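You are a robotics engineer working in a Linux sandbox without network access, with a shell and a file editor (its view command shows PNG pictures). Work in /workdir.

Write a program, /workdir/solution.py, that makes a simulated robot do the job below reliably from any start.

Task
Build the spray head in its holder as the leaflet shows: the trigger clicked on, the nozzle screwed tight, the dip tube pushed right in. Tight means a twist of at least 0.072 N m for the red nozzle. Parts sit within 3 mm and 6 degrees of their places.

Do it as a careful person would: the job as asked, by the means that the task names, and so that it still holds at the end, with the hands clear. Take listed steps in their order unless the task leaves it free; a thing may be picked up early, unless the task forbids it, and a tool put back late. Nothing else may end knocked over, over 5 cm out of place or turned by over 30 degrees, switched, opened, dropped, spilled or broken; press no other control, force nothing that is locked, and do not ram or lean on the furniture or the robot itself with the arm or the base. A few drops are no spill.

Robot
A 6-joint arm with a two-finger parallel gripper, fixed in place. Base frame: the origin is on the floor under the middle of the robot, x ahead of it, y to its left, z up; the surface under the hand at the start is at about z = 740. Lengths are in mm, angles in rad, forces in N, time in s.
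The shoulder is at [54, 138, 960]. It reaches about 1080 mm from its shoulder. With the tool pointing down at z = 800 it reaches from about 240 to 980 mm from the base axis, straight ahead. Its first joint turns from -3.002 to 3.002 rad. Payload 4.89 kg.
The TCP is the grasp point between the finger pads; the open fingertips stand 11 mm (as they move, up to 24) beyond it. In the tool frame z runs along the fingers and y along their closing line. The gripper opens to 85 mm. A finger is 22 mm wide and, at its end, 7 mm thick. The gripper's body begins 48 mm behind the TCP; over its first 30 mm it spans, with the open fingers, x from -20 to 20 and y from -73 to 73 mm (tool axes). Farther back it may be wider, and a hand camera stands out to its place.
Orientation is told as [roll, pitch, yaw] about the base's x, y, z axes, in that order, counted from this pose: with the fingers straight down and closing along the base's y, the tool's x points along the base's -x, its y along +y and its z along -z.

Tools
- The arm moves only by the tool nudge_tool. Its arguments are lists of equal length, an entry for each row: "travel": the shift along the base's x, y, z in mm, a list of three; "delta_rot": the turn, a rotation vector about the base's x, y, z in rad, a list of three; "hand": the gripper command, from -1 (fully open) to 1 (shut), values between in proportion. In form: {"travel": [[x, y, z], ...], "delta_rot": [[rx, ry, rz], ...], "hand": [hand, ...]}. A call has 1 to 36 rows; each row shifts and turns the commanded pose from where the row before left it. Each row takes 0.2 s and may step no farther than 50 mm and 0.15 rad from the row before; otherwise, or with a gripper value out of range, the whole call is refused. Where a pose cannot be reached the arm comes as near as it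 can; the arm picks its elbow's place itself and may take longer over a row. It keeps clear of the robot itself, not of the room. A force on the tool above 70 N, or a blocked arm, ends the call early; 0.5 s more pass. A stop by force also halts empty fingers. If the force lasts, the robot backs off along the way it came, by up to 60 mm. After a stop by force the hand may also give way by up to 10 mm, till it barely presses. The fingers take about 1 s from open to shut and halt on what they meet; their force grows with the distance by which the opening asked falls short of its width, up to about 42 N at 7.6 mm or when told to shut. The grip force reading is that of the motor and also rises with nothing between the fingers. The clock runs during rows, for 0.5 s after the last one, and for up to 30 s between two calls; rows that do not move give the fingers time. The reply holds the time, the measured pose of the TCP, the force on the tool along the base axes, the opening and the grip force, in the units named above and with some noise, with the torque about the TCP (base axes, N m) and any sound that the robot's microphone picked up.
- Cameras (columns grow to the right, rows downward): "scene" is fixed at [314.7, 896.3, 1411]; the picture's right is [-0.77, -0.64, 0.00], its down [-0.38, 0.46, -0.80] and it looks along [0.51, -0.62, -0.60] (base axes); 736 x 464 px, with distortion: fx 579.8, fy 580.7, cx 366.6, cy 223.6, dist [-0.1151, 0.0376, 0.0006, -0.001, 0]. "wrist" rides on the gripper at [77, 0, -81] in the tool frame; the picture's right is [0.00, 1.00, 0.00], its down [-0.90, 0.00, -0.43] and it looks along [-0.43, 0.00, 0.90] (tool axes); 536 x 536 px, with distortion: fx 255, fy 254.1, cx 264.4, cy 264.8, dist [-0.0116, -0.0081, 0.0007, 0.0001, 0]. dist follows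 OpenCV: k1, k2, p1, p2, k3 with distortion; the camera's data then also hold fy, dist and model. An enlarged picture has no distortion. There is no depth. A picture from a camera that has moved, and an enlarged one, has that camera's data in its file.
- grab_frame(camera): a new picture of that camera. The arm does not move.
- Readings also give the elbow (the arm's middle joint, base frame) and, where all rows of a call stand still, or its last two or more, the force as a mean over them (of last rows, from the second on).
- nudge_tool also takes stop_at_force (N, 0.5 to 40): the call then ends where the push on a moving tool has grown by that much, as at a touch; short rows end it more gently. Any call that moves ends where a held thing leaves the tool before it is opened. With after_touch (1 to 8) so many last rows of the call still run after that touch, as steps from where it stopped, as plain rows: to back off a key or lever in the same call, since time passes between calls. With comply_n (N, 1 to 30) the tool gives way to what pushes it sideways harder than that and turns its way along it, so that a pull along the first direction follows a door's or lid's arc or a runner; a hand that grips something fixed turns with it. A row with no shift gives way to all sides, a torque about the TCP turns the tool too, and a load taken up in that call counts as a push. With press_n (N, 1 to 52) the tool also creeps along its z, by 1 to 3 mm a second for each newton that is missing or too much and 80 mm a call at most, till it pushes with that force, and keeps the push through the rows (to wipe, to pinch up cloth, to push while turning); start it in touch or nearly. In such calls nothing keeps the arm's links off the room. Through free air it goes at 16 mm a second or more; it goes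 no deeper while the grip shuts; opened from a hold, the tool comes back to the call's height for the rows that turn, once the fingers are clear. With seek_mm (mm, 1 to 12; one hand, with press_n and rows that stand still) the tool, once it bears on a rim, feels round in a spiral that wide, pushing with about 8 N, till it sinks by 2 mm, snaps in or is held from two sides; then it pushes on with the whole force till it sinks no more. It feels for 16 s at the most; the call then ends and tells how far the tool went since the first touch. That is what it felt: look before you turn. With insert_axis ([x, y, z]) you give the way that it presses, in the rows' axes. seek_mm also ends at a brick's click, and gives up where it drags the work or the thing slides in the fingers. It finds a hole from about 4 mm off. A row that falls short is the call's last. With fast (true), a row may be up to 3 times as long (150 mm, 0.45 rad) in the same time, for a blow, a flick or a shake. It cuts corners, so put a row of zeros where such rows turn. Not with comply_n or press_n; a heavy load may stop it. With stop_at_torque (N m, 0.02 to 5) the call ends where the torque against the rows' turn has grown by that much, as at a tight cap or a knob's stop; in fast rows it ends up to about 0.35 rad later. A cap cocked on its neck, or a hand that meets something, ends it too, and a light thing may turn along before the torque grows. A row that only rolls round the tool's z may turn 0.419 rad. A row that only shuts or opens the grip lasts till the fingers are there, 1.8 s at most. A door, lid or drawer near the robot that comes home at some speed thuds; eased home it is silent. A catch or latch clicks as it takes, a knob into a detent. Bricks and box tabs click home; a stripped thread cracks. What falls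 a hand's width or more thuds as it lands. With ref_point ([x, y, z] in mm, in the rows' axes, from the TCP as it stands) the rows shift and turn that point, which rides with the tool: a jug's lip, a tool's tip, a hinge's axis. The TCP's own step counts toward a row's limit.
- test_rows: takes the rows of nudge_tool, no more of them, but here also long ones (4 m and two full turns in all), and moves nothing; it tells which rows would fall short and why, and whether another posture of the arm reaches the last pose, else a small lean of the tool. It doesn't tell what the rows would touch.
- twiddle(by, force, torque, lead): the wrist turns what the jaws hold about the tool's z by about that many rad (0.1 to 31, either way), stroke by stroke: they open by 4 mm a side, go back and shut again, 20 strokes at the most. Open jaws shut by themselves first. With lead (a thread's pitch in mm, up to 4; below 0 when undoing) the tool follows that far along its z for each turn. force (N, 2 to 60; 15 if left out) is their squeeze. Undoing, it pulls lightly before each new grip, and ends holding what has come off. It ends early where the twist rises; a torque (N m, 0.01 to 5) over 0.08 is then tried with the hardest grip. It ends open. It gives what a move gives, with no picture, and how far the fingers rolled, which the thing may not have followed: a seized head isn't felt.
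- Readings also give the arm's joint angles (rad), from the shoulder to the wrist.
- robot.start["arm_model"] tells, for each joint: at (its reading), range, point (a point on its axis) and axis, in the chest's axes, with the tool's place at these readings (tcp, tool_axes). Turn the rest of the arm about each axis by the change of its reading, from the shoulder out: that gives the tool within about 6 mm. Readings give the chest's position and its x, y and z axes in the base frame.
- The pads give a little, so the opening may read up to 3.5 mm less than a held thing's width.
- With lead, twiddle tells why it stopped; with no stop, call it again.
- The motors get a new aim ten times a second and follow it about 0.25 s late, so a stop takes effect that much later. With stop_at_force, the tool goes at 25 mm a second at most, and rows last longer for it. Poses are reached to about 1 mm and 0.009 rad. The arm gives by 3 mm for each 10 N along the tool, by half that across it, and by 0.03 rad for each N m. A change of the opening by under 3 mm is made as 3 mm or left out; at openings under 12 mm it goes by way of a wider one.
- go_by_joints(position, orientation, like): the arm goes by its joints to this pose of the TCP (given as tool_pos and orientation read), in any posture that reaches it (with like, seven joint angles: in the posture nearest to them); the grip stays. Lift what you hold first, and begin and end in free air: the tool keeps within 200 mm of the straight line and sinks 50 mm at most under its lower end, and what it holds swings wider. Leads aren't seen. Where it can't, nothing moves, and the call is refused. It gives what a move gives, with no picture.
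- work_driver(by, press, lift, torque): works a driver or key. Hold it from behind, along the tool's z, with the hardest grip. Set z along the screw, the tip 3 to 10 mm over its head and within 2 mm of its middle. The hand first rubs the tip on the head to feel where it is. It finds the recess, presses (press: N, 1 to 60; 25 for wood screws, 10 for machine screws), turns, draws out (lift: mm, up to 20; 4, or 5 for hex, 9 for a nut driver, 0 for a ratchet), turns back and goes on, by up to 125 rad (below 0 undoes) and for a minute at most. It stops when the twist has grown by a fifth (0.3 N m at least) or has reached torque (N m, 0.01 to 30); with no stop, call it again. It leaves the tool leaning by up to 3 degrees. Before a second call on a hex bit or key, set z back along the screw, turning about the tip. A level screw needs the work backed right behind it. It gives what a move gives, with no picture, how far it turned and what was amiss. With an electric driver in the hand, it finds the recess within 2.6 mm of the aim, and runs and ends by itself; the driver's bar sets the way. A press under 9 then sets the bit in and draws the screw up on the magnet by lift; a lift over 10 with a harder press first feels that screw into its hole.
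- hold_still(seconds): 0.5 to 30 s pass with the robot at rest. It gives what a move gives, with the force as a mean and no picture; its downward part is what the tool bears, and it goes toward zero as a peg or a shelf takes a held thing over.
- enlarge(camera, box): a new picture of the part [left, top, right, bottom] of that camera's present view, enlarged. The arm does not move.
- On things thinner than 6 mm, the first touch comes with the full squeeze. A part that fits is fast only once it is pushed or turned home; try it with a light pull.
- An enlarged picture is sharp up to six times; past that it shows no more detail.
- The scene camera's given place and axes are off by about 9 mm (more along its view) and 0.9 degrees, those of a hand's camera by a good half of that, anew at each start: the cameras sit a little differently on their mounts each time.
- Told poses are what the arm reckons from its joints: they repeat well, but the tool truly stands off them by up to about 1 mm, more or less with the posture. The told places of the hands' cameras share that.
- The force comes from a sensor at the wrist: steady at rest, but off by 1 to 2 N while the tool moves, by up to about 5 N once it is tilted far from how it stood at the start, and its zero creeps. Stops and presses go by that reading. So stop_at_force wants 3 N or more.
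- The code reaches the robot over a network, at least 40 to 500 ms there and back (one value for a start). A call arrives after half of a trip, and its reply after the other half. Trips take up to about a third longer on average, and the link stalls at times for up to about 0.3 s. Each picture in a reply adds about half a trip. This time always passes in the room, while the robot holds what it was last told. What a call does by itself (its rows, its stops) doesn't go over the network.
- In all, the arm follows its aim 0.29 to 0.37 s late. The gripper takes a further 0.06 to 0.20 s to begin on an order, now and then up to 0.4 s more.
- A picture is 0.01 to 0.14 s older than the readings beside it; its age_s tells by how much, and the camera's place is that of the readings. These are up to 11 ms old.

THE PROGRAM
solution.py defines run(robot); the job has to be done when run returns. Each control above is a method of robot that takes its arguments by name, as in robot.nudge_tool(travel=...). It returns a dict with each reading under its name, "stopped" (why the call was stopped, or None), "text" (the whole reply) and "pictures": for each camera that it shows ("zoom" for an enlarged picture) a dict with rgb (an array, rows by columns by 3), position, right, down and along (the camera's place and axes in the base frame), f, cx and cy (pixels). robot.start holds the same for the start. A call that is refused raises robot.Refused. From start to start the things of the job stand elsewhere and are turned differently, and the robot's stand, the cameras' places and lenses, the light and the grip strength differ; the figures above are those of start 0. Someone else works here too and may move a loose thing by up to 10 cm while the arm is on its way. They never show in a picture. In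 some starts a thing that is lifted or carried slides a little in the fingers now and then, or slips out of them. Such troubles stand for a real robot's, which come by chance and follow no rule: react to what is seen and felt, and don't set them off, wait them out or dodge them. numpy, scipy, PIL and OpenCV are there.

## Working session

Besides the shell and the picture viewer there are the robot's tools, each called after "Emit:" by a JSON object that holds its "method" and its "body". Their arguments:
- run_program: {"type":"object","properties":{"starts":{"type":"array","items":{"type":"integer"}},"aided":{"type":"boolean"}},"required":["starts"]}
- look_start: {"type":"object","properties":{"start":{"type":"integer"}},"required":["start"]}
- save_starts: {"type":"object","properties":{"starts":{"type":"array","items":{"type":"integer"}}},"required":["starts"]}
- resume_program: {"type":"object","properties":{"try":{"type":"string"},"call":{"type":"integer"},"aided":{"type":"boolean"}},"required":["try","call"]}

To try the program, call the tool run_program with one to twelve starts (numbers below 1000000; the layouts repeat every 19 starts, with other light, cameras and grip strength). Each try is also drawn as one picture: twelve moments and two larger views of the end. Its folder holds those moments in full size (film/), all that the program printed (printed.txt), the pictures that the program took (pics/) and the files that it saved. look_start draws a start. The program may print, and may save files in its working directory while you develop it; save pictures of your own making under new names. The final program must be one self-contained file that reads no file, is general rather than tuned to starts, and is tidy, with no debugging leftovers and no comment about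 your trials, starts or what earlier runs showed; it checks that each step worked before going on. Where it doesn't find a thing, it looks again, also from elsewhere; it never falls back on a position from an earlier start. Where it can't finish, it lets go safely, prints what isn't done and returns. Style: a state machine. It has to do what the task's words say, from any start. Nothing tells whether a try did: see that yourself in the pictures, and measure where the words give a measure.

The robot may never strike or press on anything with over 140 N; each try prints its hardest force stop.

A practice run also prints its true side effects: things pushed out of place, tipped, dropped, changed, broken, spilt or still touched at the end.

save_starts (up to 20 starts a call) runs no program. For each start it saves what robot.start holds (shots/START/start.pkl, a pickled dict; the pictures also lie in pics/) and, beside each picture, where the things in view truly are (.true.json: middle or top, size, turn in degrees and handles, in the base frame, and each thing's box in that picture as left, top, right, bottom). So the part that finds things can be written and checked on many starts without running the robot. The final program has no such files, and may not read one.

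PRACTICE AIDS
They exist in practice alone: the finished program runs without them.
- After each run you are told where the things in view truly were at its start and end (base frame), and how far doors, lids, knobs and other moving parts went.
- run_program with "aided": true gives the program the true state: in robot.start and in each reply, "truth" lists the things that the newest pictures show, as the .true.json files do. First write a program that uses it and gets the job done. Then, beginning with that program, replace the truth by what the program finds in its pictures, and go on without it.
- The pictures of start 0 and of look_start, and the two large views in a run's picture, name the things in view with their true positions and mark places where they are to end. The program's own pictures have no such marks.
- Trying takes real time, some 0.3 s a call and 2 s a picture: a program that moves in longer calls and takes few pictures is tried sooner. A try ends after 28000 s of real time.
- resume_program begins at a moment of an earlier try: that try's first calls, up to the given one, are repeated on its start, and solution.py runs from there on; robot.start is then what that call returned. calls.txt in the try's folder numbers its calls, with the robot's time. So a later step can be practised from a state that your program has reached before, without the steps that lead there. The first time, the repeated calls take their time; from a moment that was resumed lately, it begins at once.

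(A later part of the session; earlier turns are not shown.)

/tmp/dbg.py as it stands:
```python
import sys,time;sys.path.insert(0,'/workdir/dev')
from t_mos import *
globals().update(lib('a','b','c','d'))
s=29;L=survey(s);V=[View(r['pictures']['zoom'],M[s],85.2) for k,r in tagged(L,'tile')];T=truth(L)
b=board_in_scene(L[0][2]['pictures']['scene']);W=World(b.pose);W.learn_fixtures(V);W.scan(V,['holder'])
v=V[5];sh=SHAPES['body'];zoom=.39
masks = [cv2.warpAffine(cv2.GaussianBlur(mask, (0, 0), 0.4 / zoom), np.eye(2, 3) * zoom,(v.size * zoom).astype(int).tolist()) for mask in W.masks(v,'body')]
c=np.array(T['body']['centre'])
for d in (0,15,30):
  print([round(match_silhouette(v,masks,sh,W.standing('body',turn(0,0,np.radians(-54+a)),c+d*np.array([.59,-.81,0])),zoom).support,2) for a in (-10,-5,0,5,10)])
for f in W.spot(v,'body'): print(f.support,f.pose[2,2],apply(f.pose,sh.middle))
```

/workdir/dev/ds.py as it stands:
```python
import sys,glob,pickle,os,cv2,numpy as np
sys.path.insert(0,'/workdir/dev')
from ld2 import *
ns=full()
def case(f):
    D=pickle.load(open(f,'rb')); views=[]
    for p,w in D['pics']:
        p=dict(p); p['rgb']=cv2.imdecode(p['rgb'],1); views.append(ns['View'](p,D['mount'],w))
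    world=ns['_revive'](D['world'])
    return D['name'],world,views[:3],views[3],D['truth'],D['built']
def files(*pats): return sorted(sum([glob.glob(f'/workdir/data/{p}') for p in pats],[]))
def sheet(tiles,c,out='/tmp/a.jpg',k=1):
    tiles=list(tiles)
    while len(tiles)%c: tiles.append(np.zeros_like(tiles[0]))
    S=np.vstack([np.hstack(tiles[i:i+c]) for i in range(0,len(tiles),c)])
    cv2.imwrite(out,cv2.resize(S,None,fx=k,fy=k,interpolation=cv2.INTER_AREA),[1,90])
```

```bash
cd /workdir && cat src/c_world.py src/d_arm.py
```

```text
# ---------------------------------------------------------------- finding things by colour

# Redness and greenness (logarithmic), counted from the board's blue.
HUES = [("blue", -0.7, 0), ("board", 0, 0), ("grey", 0.29, 0), ("table", 0.58, 0.04), ("wood", 0.95, 0.08),
        ("orange", 1.5, 0.18), ("red", 1.45, -0.48), ("green", -0.5, 0.55), ("green", 0.05, 0.24)]

UPRIGHT, LYING, UPSIDE_DOWN = (turn(0, pitch, 0) for pitch in (0, np.pi / 2, np.pi))
ON_SIDE = [turn(np.pi / 2, 0, 0), turn(-np.pi / 2, 0, 0)]
ON_BELLY = turn(0, 0.367, 0)

# hues: a thing's colour, and that of its last solid if it differs; stances: how it can be put down;
# postures: how else it may be found; turns: how many headings are tried; score: the least match of its colour.
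Kind = namedtuple("Kind", "hues stances postures turns is_round score")
KINDS = {
    "holder": Kind(["grey"], [UPRIGHT], [], 48, False, 0.4),
    "body": Kind(["grey", "green"], [UPRIGHT, turn(0, -np.pi / 2, 0)] + ON_SIDE, [], 36, False, 0.3),
    "trigger": Kind(["green"], [ON_BELLY, turn(0, np.pi + 0.2, 0)] + ON_SIDE, [UPRIGHT], 36, False, 0.3),
    "tube": Kind(["grey"], [turn(0, np.pi / 2 - 0.026, 0)], [], 120, True, 0.3),
    "nozzle": Kind(["red"], [UPRIGHT, LYING], [UPSIDE_DOWN], 16, True, 0.4),
    "piston": Kind(["blue"], [UPRIGHT, LYING], [UPSIDE_DOWN], 16, True, 0.4),
    "pin": Kind(["orange"], [UPRIGHT, LYING], [], 16, True, 0.35),
    "spring": Kind(["grey"], [UPRIGHT, LYING], [], 16, True, 0.25),
}
PLAN = np.stack(np.mgrid[150:1300:4, -500:1100:4], -1).astype(float)


def log_colours(rgb):
    return np.log(cv2.GaussianBlur(rgb.astype(np.float32), (0, 0), 0.8) + 4)


def hue_masks(rgb, balance, hues):
    r, g, b = (log_colours(rgb) - balance).transpose(2, 0, 1)
    nearest = np.argmin([(r - b - red) ** 2 + (g - (r + b) / 2 - green) ** 2 for _, red, green in HUES], 0)
    return [np.float32([name == hue for name, _, _ in HUES])[nearest] for hue in hues]


def plan_points(z):
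    return np.dstack([PLAN, np.full(PLAN.shape[:2], z)])


def match_plan(plan, patches, z):
    """Where on the plan a pattern of weighted rectangles fits best: pose and score."""
    best = Fit(None, -np.inf)
    for yaw in np.radians(np.arange(-30, 31, 2)):
        local = apply(turn(0, 0, -yaw), np.dstack([*np.mgrid[-360:361:4, -360:361:4], np.zeros((181, 181))]))
        kernel = sum(weight * (abs(local[..., 0] - np.mean(x)) < np.ptp(x) / 2) * (abs(local[..., 1]) < half)
                     for x, half, weight in patches)
        scores = cv2.filter2D(plan, -1, kernel / kernel.clip(0).sum(), borderType=cv2.BORDER_CONSTANT)
        if scores.max() > best.support:
            best = Fit(placed((*PLAN.reshape(-1, 2)[scores.argmax()], z), yaw), scores.max())
    return best


def board_in_scene(picture):
    """The board's rough pose: the bluest rectangle of its size in the scene camera's picture."""
    points = apply(inv(camera_pose(picture)), plan_points(BOARD_Z).reshape(-1, 3))
    lens = np.array([[picture["f"], 0, picture["cx"]], [0, picture["fy"], picture["cy"]], [0, 0, 1]])
    pixels = cv2.projectPoints(points, np.zeros(3), np.zeros(3), lens, np.array(picture["dist"]))[0]
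    logs = cv2.remap(log_colours(picture["rgb"]), pixels.reshape(PLAN.shape).astype(np.float32), None, cv2.INTER_LINEAR)
    seen, blueness = logs.all(2), logs[..., 2] - logs[..., 0]
    plan = seen * np.clip((blueness - np.median(blueness[seen]) - 0.25) * 10, -1, 1)
    return match_plan(plan, [((-134, 134), 309, 1)], BOARD_Z)


def match_silhouette(view, masks, shape, pose, zoom):
    """Slides a silhouette over the masks (given at this zoom) to where it fits best nearby."""
    middle = apply(pose, shape.middle)
    scale = view.scale(middle) * zoom
    polygons, play = [p * zoom for p in view.outlines(shape, pose)], round(shape.radius * scale)
    gap, rim = play / 20, play / 20 + 3 * scale
    corner = np.floor(np.concatenate(polygons).min(0) - rim - 2)
    size = (np.concatenate(polygons).max(0) + rim + 3 - corner).astype(int)
    inside = paint(np.zeros(size[::-1], np.float32), [p - corner for p in polygons])
    depths = [norm(apply(pose, solid.mean(0)) - view.eye) for solid in shape.solids]
    before = paint(np.zeros_like(inside), [p - corner for p, depth in zip(polygons, depths) if depth < depths[-1]])
    last = paint(np.zeros_like(inside), [polygons[-1] - corner]) * (1 - before)
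    ring, scores = grown(inside, rim) - grown(inside, gap), 0
    for mask, area in zip(masks, [inside - last, last] if len(masks) > 1 else [inside]):
        window = cv2.warpAffine(mask, np.c_[np.eye(2), play - corner], (size + 2 * play).tolist())
        scores += cv2.matchTemplate(window, area / inside.sum() - 1.5 * ring / ring.sum(), cv2.TM_CCORR)
    _, score, _, at = cv2.minMaxLoc(scores)
    found = view.on_level(view.project(middle) + (np.array(at) - play) / zoom, middle[2])
    return Fit(shift(*(found - middle)) @ pose, score)


# ---------------------------------------------------------------- what stands where

class World:
    """The poses of the things, as last seen."""

    def __init__(self, board):
        self.poses = {"board": board}
        self.balance = np.zeros(3)
        self.mirages = []   # places where a closer look did not find a thing
        self.snags = []     # hand poses at which a grip failed
        self.riders = {}

    def put(self, name, pose):
        """Sets a thing's pose, and with it the poses of the parts built on it."""
        self.poses[name] = pose
        for rider, (base, relative) in self.riders.items():
            if base == name:
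                self.put(rider, pose @ relative)

    def mount(self, name, base, pose):
        self.riders[name] = base, inv(self.poses[base]) @ pose
        self.put(name, pose)

    def forget(self, name):
        for lost in [name] + (list(self.riders) if name == "holder" else []):
            self.poses.pop(lost, None)

    def dismiss(self, name, point):
        """Forgets a thing, and notes that looking for it at this point led nowhere."""
        self.mirages.append((name, point))
        self.forget(name)

    def snags_at(self, hand):
        """How often a grip has failed at about this hand pose."""
        return sum(norm((hand - snag)[:3, 3]) < 8 and norm((hand - snag)[:3, :3]) < 0.3 for snag in self.snags)

    def middle(self, name):
        return apply(self.poses[name], SHAPES[name].middle)

    def distance(self, a, b):
        """The gap between two things, seen from above."""
        first, second = (apply(self.poses[name], SHAPES[name].skin[::3])[:, :2] for name in (a, b))
        return cKDTree(first).query(second)[0].min()

    def beyond_board(self, points):
        return (abs(apply(inv(self.poses["board"]), points)[..., :2]) - (135, 310)).max(-1)

    def ground(self, points, overhang=0.0):
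        return np.where(self.beyond_board(points) < overhang, BOARD_Z, TABLE_Z)

    def standing(self, name, stance, point):
        """The pose of a thing that rests in this stance with its middle over a point."""
        shape = SHAPES[name]
        pose = shift(point[0], point[1], 0) @ stance @ shift(*-shape.middle)
        return shift(0, 0, self.ground(point, shape.radius / 4) - apply(pose, shape.corners)[:, 2].min()) @ pose

    def grounded(self, view, name, pose):
        """A pose, slid along the line of sight until the thing rests on the board or the table."""
        shape = SHAPES[name]
        middle = apply(pose, shape.middle)
        drop = apply(pose, shape.corners)[:, 2].min() - self.ground(middle, shape.radius / 4)
        return shift(*(view.on_level(view.project(middle), middle[2] - drop) - middle)) @ pose

    def height(self, name, pose):
        """How far a thing at this pose floats above the board or the table."""
        corners = apply(pose, SHAPES[name].corners)
        return (corners[:, 2] - self.ground(corners)).min()

    def unlikeliness(self, name, pose):
        height = self.height(name, pose)
        return 0.1 * max(0, -height - 1.5) + 0.01 * np.clip(height - 2.5, 0, 5)

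    def learn_fixtures(self, views):
        """Takes the colour balance, the board's pose and the leaflet's from pictures of the whole workplace."""
        points = plan_points(BOARD_Z - 4)
        pixels = [view.project(points).astype(np.float32) for view in views]
        nearest = np.argmin([abs(p - view.size / 2).max(-1) for p, view in zip(pixels, views)], 0)
        layers = [cv2.remap(view.rgb, p, None, cv2.INTER_LINEAR) for p, view in zip(pixels, views)]
        mosaic = np.choose(nearest[..., None], layers)
        seen = mosaic.any(2)
        self.balance = np.median(log_colours(mosaic)[seen & (self.beyond_board(points) < -20)], 0)
        blue, grey = hue_masks(mosaic, self.balance, ["board", "grey"])
        board = match_plan(seen * blue, [((-134, 134), 309, 1)], BOARD_Z)
        if board.support < 0.5:
            raise Setback("the board is not in view")
        leaflet = match_plan(seen * grey, [((0, 24), 210, 1), ((-24, 0), 210, -1)], TABLE_Z)
        for name, rough in (("board", board), ("leaflet", leaflet)):
            if rough.support > 0.4:
                shots = [(view, SHAPES[name]) for view in views]
                self.poses[name] = locate(shots, rough.pose, (12, 30, 0, 0, 0, 0.06)).pose

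    def cover(self, view, names):
        """The pixels that show the fingers or one of these things; of the board, only what is fixed on it."""
        polygons = view.outlines(view.fingers, view.hand)
        for name in self.poses.keys() & names:
            polygons += view.outlines(SHAPES[name], self.poses[name])[name == "board":]
        return view.covered(polygons, 2)

    def unsure(self, view, name):
        """The pixels where colour tells nothing about a thing, for they show something of the same colour."""
        alike = {other for other, kind in KINDS.items() if set(kind.hues) & set(KINDS[name].hues)}
        return self.cover(view, alike - {name, "holder"} | {"leaflet"})

    def masks(self, view, name):
        """The pixels of a thing's colours that no other known thing accounts for."""
        hues, scale = KINDS[name].hues, view.board_scale
        masks = hue_masks(view.rgb, self.balance, hues)
        grey = cv2.cvtColor(view.rgb, cv2.COLOR_RGB2GRAY)
        around = cv2.medianBlur(grey, 2 * round(min(16 * scale, 100)) + 1)
        patches = grown(1 - grown(1 - masks[0], 0.6 * max(scale, 1)), 0.6 * max(scale, 1))
        if name == "spring":  # it mirrors its surroundings, but is dark between its coils
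            masks = [np.maximum(masks[0], np.float32(0.5) * (grey < 0.7 * around))]
        if hues[0] == "grey":  # the rims of coloured things make thin grey lines
            masks[0] = np.where(self.cover(view, self.poses.keys() - {name, "holder"}), patches, masks[0])
        sure = ~self.unsure(view, name)
        masks = [mask * sure for mask in masks]
        if hues[0] == "grey" and name != "holder" and "holder" in self.poses:  # what lies on it is brighter
            holder = view.covered(view.outlines(SHAPES["holder"], self.poses["holder"]), 2)
            if holder.any():
                masks[0][holder & (grey < 1.5 * np.minimum(around, 1.3 * np.median(grey[holder])))] = 0
        return masks

    def spot(self, view, name):
        """Rough poses at which the picture's colours look like this thing, the best first."""
        kind, shape, scale = KINDS[name], SHAPES[name], view.board_scale
        zoom = min(1, max(0.7, 25 / shape.radius) / scale)
        masks = [cv2.warpAffine(cv2.GaussianBlur(mask, (0, 0), 0.4 / zoom), np.eye(2, 3) * zoom,
                                (view.size * zoom).astype(int).tolist()) for mask in self.masks(view, name)]
        thickness = np.ptp(shape.corners, axis=0).min() * scale * zoom
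        density = cv2.GaussianBlur(masks[-1], (0, 0), 0.3 * thickness)
        peaks = (density >= grown(density, thickness)) & (density > kind.score)
        found, tried = [], []
        for peak in cv2.connectedComponentsWithStats(peaks.astype(np.uint8))[3][1:] / zoom:
            point = view.on_level(peak, BOARD_Z + 8)
            if (self.beyond_board(point) > 160 or not view.shows(peak, 5 * scale)
                    or any(norm(point - other) < shape.radius / 2 for other in tried)):
                continue
            tried.append(point)
            for stance in kind.stances + kind.postures:
                turns = 1 if kind.is_round and abs(stance[2, 2]) > 0.9 else kind.turns
                fits = [match_silhouette(view, masks, shape, self.standing(name, turn(0, 0, yaw) @ stance, point), zoom)
                        for yaw in np.arange(turns) * 2 * np.pi / turns]
                found += [Fit(self.grounded(view, name, fit.pose), fit.support) for k, fit in enumerate(fits)
                          if fit.support >= max(fits[k - 1].support, fits[(k + 1) % turns].support, kind.score)]
        return found

    @staticmethod
    def settle(name, views, rough):
        """Fits a thing's edges, from a rough pose, in those pictures that show it."""
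        shape = SHAPES[name]
        shots = [(view, shape) for view in views if view.shows(view.project(apply(rough, shape.corners))).mean() > 0.2]
        if not shots:
            return Fit(rough, 0.0)
        stereo = max(norm(view.eye - shots[0][0].eye) for view, _ in shots) > 50
        depth, tilt = (12, 0.17) if stereo and name in ("trigger", "tube") else (0, 0)
        reach = 3 + shape.radius / 15
        return locate(shots, rough, (reach, reach, depth, tilt, tilt, 2 * np.pi / KINDS[name].turns), 24)

    def examine(self, name, views, point):
        """The fit of a thing near a point in close pictures from several sides, however it may lie."""
        kind, shape, shots = KINDS[name], SHAPES[name], [(view, SHAPES[name]) for view in views]
        rough = sorted(self.spot(views[0], name), key=lambda fit: -fit.support)
        rough = [fit.pose for fit in rough if norm(apply(fit.pose, shape.middle) - point) < 20][:3]
        fits = [self.settle(name, views, pose) for pose in rough + [self.poses[name]]]
        if name == "holder":
            return best_fit(fits)
        blobs = [Blob(view, sum(self.masks(view, name)), self.unsure(view, name), point) for view in views]
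        poses = carve(blobs, shape, point, kind.stances + kind.postures, kind.is_round)[:5]
        poses += [fit.pose for fit in sorted(fits, key=lambda fit: -fit.support)[:2]]
        fits = [locate(shots, pose, (2, 2, 3, 0.1, 0.1, 0.1), 8) for pose in poses]
        lengths = np.array([sum(len(view.edges(shape, fit.pose, 450)[0]) for view in views) for fit in fits]) + 1
        rated = [(fit.support - 0.35) * length / lengths.mean() - self.unlikeliness(name, fit.pose)
                 - 0.7 * np.mean([blob.misfit(apply(fit.pose, shape.landmarks)) for blob in blobs])
                 for fit, length in zip(fits, lengths)]
        dbg('  examine', [f"{r:.2f}({f.support:.2f}/{f.pose[2, 2]:.1f}/{self.height(name, f.pose):.0f})" for r, f in zip(rated, fits)])  #DBG
        best = fits[np.argmax(rated)]
        return Fit(self.levelled(name, shots, best.pose), best.support)

    def scan(self, views, names):
        """Looks for these things, and forgets those that have gone from where the pictures show."""
        for name in names:
            rough = sorted((fit for view in views for fit in self.spot(view, name)),
                           key=lambda fit: self.doubt(name, fit.pose) - fit.support)[:5]
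            fits = [self.settle(name, views, fit.pose) for fit in rough]
            least = 0.35 if "grey" in KINDS[name].hues else 0.15
            rated = [(fit.support + first.support - self.doubt(name, fit.pose), k)
                     for k, (fit, first) in enumerate(zip(fits, rough)) if fit.support > least]
            dbg('  scan', name, [f"{a.support:.2f}+{b.support:.2f}@{apply(b.pose, SHAPES[name].middle)[:2].round()}" for a, b in zip(rough, fits)], tr(name))  #DBG
            if rated:
                self.put(name, fits[max(rated)[1]].pose)
            elif name in self.poses:
                corners = apply(self.poses[name], SHAPES[name].corners)
                if any(view.sees(corners).all() for view in views):
                    self.forget(name)

    def doubt(self, name, pose):
        """Grows with the distance from the board, and each time that a closer look found no such thing there."""
        middle = apply(pose, SHAPES[name].middle)
        misses = sum(other == name and norm((middle - point)[:2]) < 20 for other, point in self.mirages)
        return 0.3 * misses + 0.005 * np.clip(self.beyond_board(middle) - 25, 0, 80)

    def recheck(self, view, name):
        """Makes sure that a thing is still in its place, or looks for it in the same picture."""
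        pose, shape = self.poses[name], SHAPES[name]
        inside = view.covered(view.outlines(shape, pose), 0)
        if (sum(self.masks(view, name)) * inside).sum() < 0.9 * KINDS[name].score * inside.sum() \
                or self.settle(name, [view], pose).support < 0.55:
            self.scan([view], [name])

    def presence(self, shots, name, pose):
        """How surely these shots show a thing at this pose, by its colour and by its edges: from 0 to 1."""
        colours, edges = [], []
        for view, shape in shots:
            skin = apply(pose, shape.skin)
            u, v = view.project(skin[view.sees(skin)]).round().astype(int).T
            colours += list(sum(hue_masks(view.rgb, self.balance, KINDS[name].hues))[v, u])
            _, pixels, normals = view.edges(shape, pose, 300)
            u, v = pixels.round().astype(int).T
            edges += list(view.edge_strength(2)[direction_bins(normals), v, u] / 255)
        return min(sum(values) / max(len(values), 20) for values in (colours, edges))

    def levelled(self, name, shots, pose):
        """A pose, put exactly into the stance that it is close to, and onto the ground if it is close to that."""
        kind, sunk = KINDS[name], 0
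        stances = [UPRIGHT, LYING, UPSIDE_DOWN] if kind.is_round else kind.stances
        for stance in stances if name not in ("trigger", "tube") else []:
            if kind.is_round:
                target = unit(pose[:3, 2] * (1, 1, 0) + 1e-9) if stance is LYING else stance[:3, 2]
                now = pose[:3, 2]
            else:
                target, now = UP, pose[:3, :3] @ stance[2, :3]
            if angle_between(now, target) < (0.17 if name == "spring" else 0.06):
                pose = nudged(pose, apply(pose, SHAPES[name].middle), np.r_[0, 0, 0, np.cross(now, target)])
                sunk = 3.5
        height = self.height(name, pose)
        if -sunk < height < 3.5:
            return refine(shots, raised(pose, -height), (2, 2, 0, 0, 0, 0.05)).pose
        return refine(shots, pose, (2, 2, 2, 0, 0, 0.05)).pose


# ---------------------------------------------------------------- the arm

SHOULDER = np.array([60.0, 0.0, 960.0])
NOZZLE_PITCH = 2.0


def hand_command(width):
    return float(np.clip(1 - width / 42.6, -1, 1))


Posture = namedtuple("Posture", "base stretch roll sideways joints")


def posture(hand):
    """Base angle, shoulder-to-wrist distance, wrist roll, sideways lean and wrist joint places for a hand pose."""
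    axis = hand[:3, 2]
    wrist = hand[:3, 3] - 242.2 * axis
    base = heading(wrist - SHOULDER) - np.arcsin(134 / max(norm((wrist - SHOULDER)[:2]), 135))
    side = np.array([-np.sin(base), np.cos(base), 0])
    knuckle = unit(np.cross(side, axis))
    level = np.cross(axis, knuckle)
    roll = np.arctan2(np.cross(level, hand[:3, 1]) @ axis, level @ hand[:3, 1])
    joints = wrist + np.cumsum([0 * side, 99.7 * knuckle, -67 * side, -67 * side], 0)
    return Posture(base, norm(joints[-1] - SHOULDER), roll, axis @ side, joints)


def reachable(hand):
    arm = posture(hand)
    return 300 < arm.stretch < 809 and abs(arm.roll) < 2.95 and abs(arm.sideways) < 0.8 and hand[2, 2] < -0.6


def split(hand):
    """A hand's orientation as a swing of its axis from straight down and a yaw inside the wrist's range."""
    axis = hand[:3, 2]
    swing = np.cross(-UP, axis)
    swing *= angle_between(-UP, axis) / max(norm(swing), 1e-9)
    base, _, roll, *_ = posture(hand)
    yaw = heading(-(turn(*-swing) @ hand)[:3, 0])
    return np.r_[hand[:3, 3], swing, base - roll + wrap(yaw - base + roll)]


def between(start, goal, step, turn_step=0.13):
    """Poses from start (left out) to goal, along a straight line."""
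    a, b = split(start), split(goal)
    n = int(np.ceil(max(norm(b[:3] - a[:3]) / step, (norm(b[3:6] - a[3:6]) + abs(b[6] - a[6])) / turn_step, 1)))
    return [shift(*s[:3]) @ turn(*s[3:6]) @ hand_at((0, 0, 0), s[6]) for s in np.linspace(a, b, n + 1)[1:]]


class Arm:
    """Moves in absolute poses, the grip, and the wrist camera."""

    def __init__(self, robot):
        self.robot = robot
        self.reading = robot.start
        self.aim = self.pose
        self.command = hand_command(self.width)
        self.mount = CAMERA_ON_HAND
        self.clicks = 0
        picture = robot.start["pictures"]["wrist"]
        self.lens = picture["f"], np.array([picture["cx"], picture["cy"]]), np.array(picture["rgb"].shape[1::-1])

    @property
    def pose(self):
        T = shift(*self.reading["tool_pos"])
        T[:3, :3] = Rotation.from_euler("xyz", self.reading["orientation"]).as_matrix()
        return T @ hand_at((0, 0, 0))

    @property
    def width(self):
        return self.reading["width"]

    @property
    def force(self):
        return np.array(self.reading["wrist_force"])

    def follow(self, poses, **options):
        """Runs through the poses, one a row. Returns why the arm stopped early, or None."""
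        poses = [shift(*(pose[:3, 3].round(1) - pose[:3, 3])) @ pose for pose in poses]  # rows count in 0.1 mm
        for first in range(0, len(poses), 36):
            part = [self.aim] + poses[first:first + 36]
            self.reading = self.robot.nudge_tool(
                travel=[(b - a)[:3, 3].tolist() for a, b in zip(part, part[1:])],
                delta_rot=[rotvec(b @ inv(a)).tolist() for a, b in zip(part, part[1:])],
                hand=[self.command] * (len(part) - 1), **options)
            self.clicks += any(sound in str(self.reading.get("heard")) for sound in ("snap", "click"))
            if self.reading["stopped"]:
                self.aim = self.pose
                if "left the tool" in self.reading["stopped"]:
                    raise Setback("the part has left the fingers")
                return self.reading["stopped"]
            self.aim = part[-1]
        return None

    def move(self, *goals, step=40.0):
        """Moves through free air, and makes sure that the hand got there."""
        poses = [self.aim]
        for goal in goals:
            upright = norm((goal - poses[-1])[:2, 3]) < 2
            poses += between(poses[-1], goal, min(step, 15) if upright else step) + [goal]
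        stopped = self.follow(poses[1:])
        if stopped or norm((self.pose - goals[-1])[:3, 3]) > 4:
            self.aim = self.pose
            raise Setback(f"a move fell short ({stopped})")
        self.aim = shift(*(0.25 * (self.pose - self.aim)[:3, 3]).round(1)) @ self.aim  # keeps track of any drift

    def give_way(self, way):
        """Takes away the push along a direction."""
        self.follow([shift(*way * ((self.pose - self.aim)[:3, 3] @ way)) @ self.aim])

    def feel(self, offset, step=1.5):
        """Shifts the hand slowly, as far as the offset or a touch. Returns how far short a touch has left it.

        The force reading is only steady at rest, so a stop counts once a small further push meets resistance.
        """
        start, goal, way, free = self.aim, shift(*offset) @ self.aim, unit(offset), self.force
        for _ in range(5):
            stopped = self.follow(between(self.aim, goal, step) + [goal], stop_at_force=6)
            if stopped:
                self.aim = shift(*(way * ((self.pose - start)[:3, 3] @ way)).round(1)) @ start
                self.follow([shift(*1.3 * way) @ self.aim])
            if (free - self.force) @ way > 2 or norm(free - self.force) > 5:
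                self.give_way(way)
                break
            if not stopped or (goal - self.aim)[:3, 3] @ way < 0.3:
                return 0.0
        return max((goal - self.pose)[:3, 3] @ way, 0.0)

    def press(self, way, force, travel):
        """Pushes on in small steps until a click, or up to this force or travel. Returns whether it met the force."""
        start, free, clicks, push = self.pose, self.force, self.clicks, 0.0
        while self.clicks == clicks and push < force and (self.pose - start)[:3, 3] @ way < travel:
            if self.follow([shift(*way * (0.8 - 0.8 * way[2])) @ self.aim] * 2):
                break
            push = (free - self.force) @ way
            dbg('press', (self.pose - start)[:3, 3], push, self.force, self.reading['ft_torque'], self.width)  #DBG
        self.give_way(way)
        return push >= force

    def screw(self, angle, torque):
        """Turns what is held (back, if angle < 0). Returns after what turn the twist reached the torque, or else 0."""
        lead = NOZZLE_PITCH if angle > 0 else 0  # undoing with a lead pulls, and the head lies loose in its holder
        self.reading = self.robot.twiddle(by=angle, force=15, torque=torque, lead=lead)
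        dbg('twiddled', {k: self.reading.get(k) for k in ('stopped', 'heard', 'fingers rolled', 'strokes', 'width')})  #DBG
        self.aim, self.command = self.pose, hand_command(self.width)
        return self.reading["fingers rolled"] if "torque asked" in str(self.reading["stopped"]) else 0

    def set_grip(self, width):
        self.command = hand_command(width)
        self.follow([self.aim])

    def look(self, point, radius):
        """An enlarged picture of a ball round a point."""
        q = apply(inv(self.pose @ self.mount), point)
        f, centre, size = self.lens
        half = np.clip(f * radius * norm(q) / q[2] ** 2, size.min() / 12, size.min() / 2)
        middle = np.clip(f * q[:2] / q[2] + centre, half, size - half)
        box = [int(round(edge)) for edge in (*(middle - half), *(middle + half))]
        return View(self.robot.enlarge(camera="wrist", box=box)["pictures"]["zoom"], self.mount, self.width)
```

```bash
cd /workdir && ls runs/035_start114 runs/035_start114/film; grep -n "STATE\|setback\|plan\|DROP" runs/035_start114/debug.txt | sed -n '/tube/,$p' | head -50; cat dev/ld2.py; cat dev/t_plan.py
```

```text
runs/035_start114:
calls.txt
debug.txt
film
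film.png
log.pkl
ov001_24_holder.jpg
ov002_31_body.jpg
ov003_34_confirmbody.jpg
ov004_36_confirmbody.jpg
ov005_42_handbody.jpg
ov006_46_handbody.jpg
ov007_47_confirmholder.jpg
ov008_54_handbody.jpg
ov009_60_handbody.jpg
ov010_66_handbody.jpg
ov011_72_handbody.jpg
ov012_85_afterbody.jpg
ov013_94_spring.jpg
ov014_97_confirmspring.jpg
ov015_103_handspring.jpg
ov016_106_handspring.jpg
ov017_107_confirmbody.jpg
ov018_119_afterspring.jpg
ov019_126_piston.jpg
ov020_129_confirmpiston.jpg
ov021_135_handpiston.jpg
ov022_148_piston.jpg
ov023_151_confirmpiston.jpg
ov024_157_handpiston.jpg
ov025_160_handpiston.jpg
ov026_161_confirmbody.jpg
ov027_174_afterpiston.jpg
ov028_181_trigger.jpg
ov029_184_confirmtrigger.jpg
ov030_186_confirmtrigger.jpg
ov031_192_handtrigger.jpg
ov032_205_trigger.jpg
ov033_208_confirmtrigger.jpg
ov034_228_trigger.jpg
ov035_231_confirmtrigger.jpg
ov036_233_confirmtrigger.jpg
ov037_239_handtrigger.jpg
ov038_242_handtrigger.jpg
ov039_243_confirmbody.jpg
ov040_265_aftertrigger.jpg
ov041_274_pin.jpg
ov042_277_confirmpin.jpg
ov043_283_handpin.jpg
ov044_298_pin.jpg
ov045_301_confirmpin.jpg
ov046_307_handpin.jpg
ov047_310_handpin.jpg
ov048_311_confirmbody.jpg
ov049_324_afterpin.jpg
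ov050_331_nozzle.jpg
ov051_334_confirmnozzle.jpg
ov052_340_handnozzle.jpg
ov053_352_afternozzle.jpg
ov054_358_afternozzle.jpg
ov055_365_holder.jpg
ov056_374_nozzle.jpg
ov057_377_confirmnozzle.jpg
ov058_399_nozzle.jpg
ov059_402_confirmnozzle.jpg
ov060_424_nozzle.jpg
ov061_427_confirmnozzle.jpg
ov062_433_handnozzle.jpg
ov063_436_handnozzle.jpg
ov064_437_confirmbody.jpg
ov065_452_afternozzle.jpg
ov066_459_tube.jpg
ov067_462_confirmtube.jpg
ov068_464_confirmtube.jpg
ov069_471_handtube.jpg
ov070_484_tube.jpg
ov071_497_tube.jpg
ov072_510_tube.jpg
ov073_523_tube.jpg
ov074_536_tube.jpg
ov075_549_tube.jpg
ov076_562_tube.jpg
ov077_582_tube.jpg
ov078_602_tube.jpg
ov079_622_tube.jpg
ov080_642_tube.jpg
ov081_662_tube.jpg
ov082_682_tube.jpg
ov083_702_tube.jpg
pics
printed.txt
solution.py
states.pkl

runs/035_start114/film:
00_0s.png
01_63s.png
02_109s.png
03_160s.png
04_235s.png
05_330s.png
06_529s.png
07_730s.png
08_1004s.png
09_1180s.png
10_1391s.png
11_1605s.png
290:[452] STATE find tube t=911 cpu=157
293:[459] STATE plan tube t=921 cpu=165
294:[459] plan True 5 6.855 15 [692.16 195.84 778.86] x->-169.6 z[ 0.034  0.006 -0.999] 5.666 [-20.77  -0.    63.  ] x->149.5 z[1. 0. 0.]
295:[459] STATE pick tube t=921 cpu=165
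301:[469] STATE carry tube t=944 cpu=165
305:[475] setback: the part has left the fingers
306:[475] STATE recover tube t=953 cpu=166
307:[476] STATE find tube t=954 cpu=166
311:[484] STATE plan tube t=966 cpu=177
312:[484] STATE shove tube t=966 cpu=181
314:[489] STATE find tube t=997 cpu=184
317:[497] STATE plan tube t=1013 cpu=194
318:[497] STATE shove tube t=1013 cpu=198
320:[502] STATE find tube t=1045 cpu=201
323:[510] STATE plan tube t=1060 cpu=209
324:[510] STATE shove tube t=1060 cpu=213
326:[515] STATE find tube t=1091 cpu=216
329:[523] STATE plan tube t=1105 cpu=224
330:[523] STATE shove tube t=1105 cpu=226
332:[528] STATE find tube t=1132 cpu=229
335:[536] STATE plan tube t=1146 cpu=236
336:[536] STATE shove tube t=1146 cpu=238
338:[541] STATE find tube t=1173 cpu=241
341:[549] STATE plan tube t=1188 cpu=250
342:[549] STATE shove tube t=1188 cpu=253
344:[554] STATE find tube t=1218 cpu=255
347:[562] STATE plan tube t=1233 cpu=264
348:[562] setback: there is no room to grip the tube
349:[562] STATE recover tube t=1233 cpu=265
350:[563] STATE find tube t=1244 cpu=265
351:[563] STATE survey tube t=1244 cpu=265
354:[575] STATE find tube t=1262 cpu=273
357:[582] STATE plan tube t=1278 cpu=285
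358:[582] setback: there is no room to grip the tube
359:[582] STATE recover tube t=1278 cpu=286
360:[583] STATE find tube t=1293 cpu=286
361:[583] STATE survey tube t=1293 cpu=286
364:[595] STATE find tube t=1312 cpu=295
367:[602] STATE plan tube t=1330 cpu=303
368:[602] setback: there is no room to grip the tube
369:[602] STATE recover tube t=1330 cpu=304
370:[603] STATE find tube t=1341 cpu=304
371:[603] STATE survey tube t=1341 cpu=304
374:[615] STATE find tube t=1360 cpu=314
377:[622] STATE plan tube t=1380 cpu=323
378:[622] setback: there is no room to grip the tube
379:[622] STATE recover tube t=1380 cpu=324
380:[623] STATE find tube t=1391 cpu=324
381:[623] STATE survey tube t=1391 cpu=324
384:[635] STATE find tube t=1409 cpu=336
import pickle,glob,sys,os,numpy as np,cv2
def full():
    ns={}
    src=''.join(open(f).read() for f in sorted(glob.glob('/workdir/src/*.py'))+['/workdir/dev/dbg.py'])
    open('/tmp/lib_all.py','w').write(src)
    exec(compile(src,'/tmp/lib_all.py','exec'),ns); return ns
class Try:
    def __init__(s,ns,run):
        s.ns=ns; s.dir=glob.glob(f'/workdir/runs/{run}')[0]
        s.L=pickle.load(open(s.dir+'/log.pkl','rb')); s.S=pickle.load(open(s.dir+'/states.pkl','rb'))
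        s.off=min(s.S)
        pics=sorted(glob.glob(s.dir+'/pics/*_zoom.png'),key=lambda f:int(os.path.basename(f).split('_')[0]))
        en=[k for k,x in enumerate(s.L) if 'zoom' in x[2]['pictures'] and k>0]
        s.files=dict(zip(en[::-1],pics[::-1]))
    def job(s,n):
        name,data,reading=pickle.loads(s.S[n]); job=object.__new__(s.ns['Job']); job.__dict__.update(s.ns['_revive'](data)); job.arm.reading=reading
        s.mount=job.arm.mount
        return job
    def rec(s,n):
        r=s.L[n-s.off][2]
        if 'zoom' in r['pictures'] and 'rgb' not in r['pictures']['zoom']:
            r=dict(r,pictures=dict(zoom=dict(r['pictures']['zoom'],rgb=cv2.imread(s.files[n-s.off])[...,::-1].copy())))
        return r
    def view(s,n):
        w=[x[2]['width'] for x in s.L[:n-s.off+1] if 'width' in x[2]][-1]
        return s.ns['View'](s.rec(n)['pictures']['zoom'],s.mount,w)
    def truth(s,n,name):
        for x in s.L[:n-s.off+1][::-1]:
            for t in x[2].get('truth') or []:
                if t['name'].split()[-1]==name: return t
def draw(v,items,box=None,k=1,count=600):
    im=np.ascontiguousarray(v.rgb)
    x0,y0,x1,y1=box or (0,0,*v.size)
    im=cv2.resize(im[y0:y1,x0:x1],None,fx=k,fy=k,interpolation=cv2.INTER_CUBIC)
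    for it in items:
        px=v.edges(it[0],it[1],count)[1] if not isinstance(it,np.ndarray) else v.project(it)
        for u,w in px: cv2.circle(im,(int(round((u-x0+.5)*k-.5)),int(round((w-y0+.5)*k-.5))),1 if k>1 else 0,(255,255,0),-1)
    return im[...,::-1]
import sys,time; sys.path.insert(0,'/workdir/dev')
from ds import *
globals().update(ns)
for k,v in GRASPS.items(): print(k,len(v),sum(g.fits for g in v))
def mkjob(world,built):
    job=object.__new__(Job); job.world=world; world.__dict__.setdefault('snags',[]); job.built=list(built); job.held=None; job.slack=0; job.detours=0
    return job
def chain(job,name):
    out=[]
    for _ in range(4):
        t0=time.time()
        try: nxt=job.plan()
        except Setback as e: out.append(f'FAIL {e} {time.time()-t0:.1f}s'); break
        if nxt==job.shove:
            a,b=Space(job.world,name).shove(name); out.append(f"shove {(b-a)[:2,3].round()} z{a[2,3]-tip_reach(0):.1f} {time.time()-t0:.1f}s")
            job.world.put(name,shift(*0.8*(b-a)[:3,3])@job.world.poses[name]); continue
        k=[g is job.hold.grasp for g in GRASPS[name]].index(True)
        h=job.hold.pose@job.hold.grasp.hand
        out.append(f"{'SEAT' if job.for_seat else 'down'} g{k} m{job.hold.merit:.1f}/{job.place.merit:.1f} lean{np.arccos(min(1,-h[2,2])):.2f} {time.time()-t0:.1f}s")
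        if job.for_seat: break
        p=job.place.pose
        if name=='trigger': p=job.world.standing(name,turn(0,0,heading(p[:3,0]))@ON_BELLY,apply(p,SHAPES[name].middle))
        job.world.put(name,p)
    return ' > '.join(out)
if __name__=='__main__':
  ns['dbg']=lambda *a:None
  for f in files(*sys.argv[1:]):
    name,w,views,wide,t,b=case(f)
    if name=='holder' or name not in w.poses: continue
    job=mkjob(w,b)
    t0=time.time(); point=views[0].on_level(views[0].size/2,apply(w.poses[name],SHAPES[name].middle)[2])
    fit=w.examine(name,[job.shot(v,name)[0] for v in views],point); t1=time.time()
    w.put(name,fit.pose)
    print(os.path.basename(f)[:-4],'%.2f'%fit.support,'err',(w.middle(name)-t['centre']).round(1),'tilt %.0f/%d'%(np.degrees(np.arccos(fit.pose[2,2].clip(-1,1))),t['tilt']),'%.1fs'%(t1-t0),'|',chain(job,name),flush=True)
```

```bash
cd /workdir && sed -n 290,350p runs/035_start114/debug.txt
```

```text
[452] STATE find tube t=911 cpu=157
[459]   examine ['0.49(0.88/-0.0/1)', '0.16(0.73/0.0/5)', '0.51(0.90/-0.0/1)', '0.47(0.87/-0.0/1)']
[459] study tube [] 0.897 [754.79 207.31 760.26] x->-61.0 z[-0.983 -0.18  -0.034] middle [680.07 193.63 757.66] TRUE [679.0, 194.0, 757.0] yaw -170.0 tilt 2
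[459] STATE plan tube t=921 cpu=165
[459] plan True 5 6.855 15 [692.16 195.84 778.86] x->-169.6 z[ 0.034  0.006 -0.999] 5.666 [-20.77  -0.    63.  ] x->149.5 z[1. 0. 0.]
[459] STATE pick tube t=921 cpu=165
[462] confirm tube False 0.81 [-1.27 -0.08  0.  ] -0.0
[462] line up [-1.27 -0.07  0.  ] [ 0. -0. -0.]
[464] confirm tube False 0.8 [-0.08  0.11  0.  ] 0.0
[464] line up [-0.08  0.09  0.  ] [ 0. -0.  0.]
[468] gripped 6.0 of 6 short 0.0 standoff 15 [ 0.6 -0.4  0.6] [0.05, 0.1, 0.01]
[469] STATE carry tube t=944 cpu=165
[471] in hand tube 0.76 [-0.49 -0.04 -0.  ] [-0.01  0.    0.  ]
[471] in hand tube 0.82 [-0.63 -0.01 -0.91] [-0.  0.  0.]
[475] HOOK dropped tube 0.31 [715.7 233.4 913.4] 0.0 TRUE [713.0, 235.0, 754.0] yaw 159.0 tilt 23
[475] setback: the part has left the fingers
[475] STATE recover tube t=953 cpu=166
[476] STATE find tube t=954 cpu=166
[479]   scan tube ['0.90+0.99@[714. 235.]', '0.84+0.95@[712. 235.]', '0.84+0.98@[714. 235.]', '0.81+0.95@[712. 235.]', '0.65+0.93@[713. 235.]'] TRUE [713.0, 235.0, 754.0] yaw 159.0 tilt 23
[484]   examine ['0.52(0.90/0.0/1)', '0.01(0.70/-0.0/-3)', '0.50(0.90/0.0/1)', '0.51(0.89/0.0/1)']
[484] study tube [] 0.898 [785.04 207.42 752.13] x->-106.8 z[-0.933  0.36   0.023] middle [714.16 234.81 753.88] TRUE [713.0, 235.0, 754.0] yaw 159.0 tilt 23
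[484] STATE plan tube t=966 cpu=177
[484] STATE shove tube t=966 cpu=181
[484] shove [721.23 219.51 782.22] x->60.0 z[-0. -0. -1.] [695.33 234.46 782.22] x->60.0 z[-0. -0. -1.]
[489] STATE find tube t=997 cpu=184
[497]   examine ['0.40(0.79/0.0/1)', '-0.04(0.70/-0.0/-4)', '0.40(0.80/0.0/1)', '0.42(0.79/0.0/1)']
[497] study tube [] 0.791 [785.35 207.33 752.1 ] x->-107.7 z[-0.933  0.36   0.023] middle [714.46 234.68 753.86] TRUE [713.0, 235.0, 754.0] yaw 159.0 tilt 23
[497] STATE plan tube t=1013 cpu=194
[497] STATE shove tube t=1013 cpu=198
[497] shove [721.52 219.34 782.22] x->60.0 z[-0. -0. -1.] [695.63 234.29 782.22] x->60.0 z[-0. -0. -1.]
[502] STATE find tube t=1045 cpu=201
[510]   examine ['0.48(0.87/0.0/1)', '-0.22(0.72/-0.1/-5)', '0.47(0.87/0.0/1)', '0.48(0.85/0.0/1)']
[510] study tube [] 0.854 [785.22 207.31 752.69] x->-108.7 z[-0.933  0.36   0.019] middle [714.33 234.67 754.11] TRUE [713.0, 235.0, 754.0] yaw 159.0 tilt 23
[510] STATE plan tube t=1060 cpu=209
[510] STATE shove tube t=1060 cpu=213
[510] shove [728.31 215.34 782.22] x->60.0 z[-0. -0. -1.] [702.42 230.29 782.22] x->60.0 z[-0. -0. -1.]
[515] STATE find tube t=1091 cpu=216
[523]   examine ['0.51(0.88/0.0/1)', '0.05(0.74/-0.0/-3)', '0.48(0.88/0.0/1)', '0.50(0.89/0.0/1)']
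[523] study tube [] 0.882 [785.28 207.25 752.05] x->39.4 z[-0.933  0.36   0.024] middle [714.4  234.62 753.84] TRUE [713.0, 235.0, 754.0] yaw 159.0 tilt 23
[523] STATE plan tube t=1105 cpu=224
[523] STATE shove tube t=1105 cpu=226
[523] shove [719.73 220.31 782.22] x->60.0 z[-0. -0. -1.] [693.84 235.26 782.22] x->60.0 z[-0. -0. -1.]
[528] STATE find tube t=1132 cpu=229
[536]   examine ['0.50(0.86/0.0/1)', '-0.08(0.66/-0.0/-4)', '0.48(0.88/0.0/1)', '0.50(0.87/0.0/1)']
[536] study tube [] 0.874 [785.18 207.   752.32] x->39.5 z[-0.932  0.361  0.022] middle [714.32 234.44 753.96] TRUE [713.0, 235.0, 754.0] yaw 159.0 tilt 23
[536] STATE plan tube t=1146 cpu=236
[536] STATE shove tube t=1146 cpu=238
[536] shove [724.87 217.19 782.22] x->60.0 z[-0. -0. -1.] [698.98 232.14 782.22] x->60.0 z[-0. -0. -1.]
[541] STATE find tube t=1173 cpu=241
[549]   examine ['0.48(0.88/0.0/1)', '0.06(0.72/-0.0/-3)', '0.51(0.89/0.0/1)', '0.51(0.88/0.0/1)']
[549] study tube [] 0.878 [785.36 207.56 751.93] x->16.1 z[-0.933  0.36   0.025] middle [714.47 234.89 753.8 ] TRUE [713.0, 235.0, 754.0] yaw 159.0 tilt 23
[549] STATE plan tube t=1188 cpu=250
[549] STATE shove tube t=1188 cpu=253
[549] shove [718.06 221.55 782.22] x->60.0 z[-0. -0. -1.] [692.16 236.5  782.22] x->60.0 z[-0. -0. -1.]
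[554] STATE find tube t=1218 cpu=255
[562]   examine ['0.51(0.88/0.0/1)', '0.06(0.74/-0.0/-3)', '0.52(0.89/0.0/1)', '0.50(0.88/0.0/1)']
[562] study tube [] 0.895 [785.29 207.42 752.21] x->-18.5 z[-0.933  0.36   0.022] middle [714.4  234.75 753.92] TRUE [713.0, 235.0, 754.0] yaw 159.0 tilt 23
[562] STATE plan tube t=1233 cpu=264
[562] setback: there is no room to grip the tube
[562] STATE recover tube t=1233 cpu=265
[563] STATE find tube t=1244 cpu=265
```

View /workdir/runs/035_start114/ov070_484_tube.jpg

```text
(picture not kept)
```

View /workdir/runs/035_start114/ov076_562_tube.jpg

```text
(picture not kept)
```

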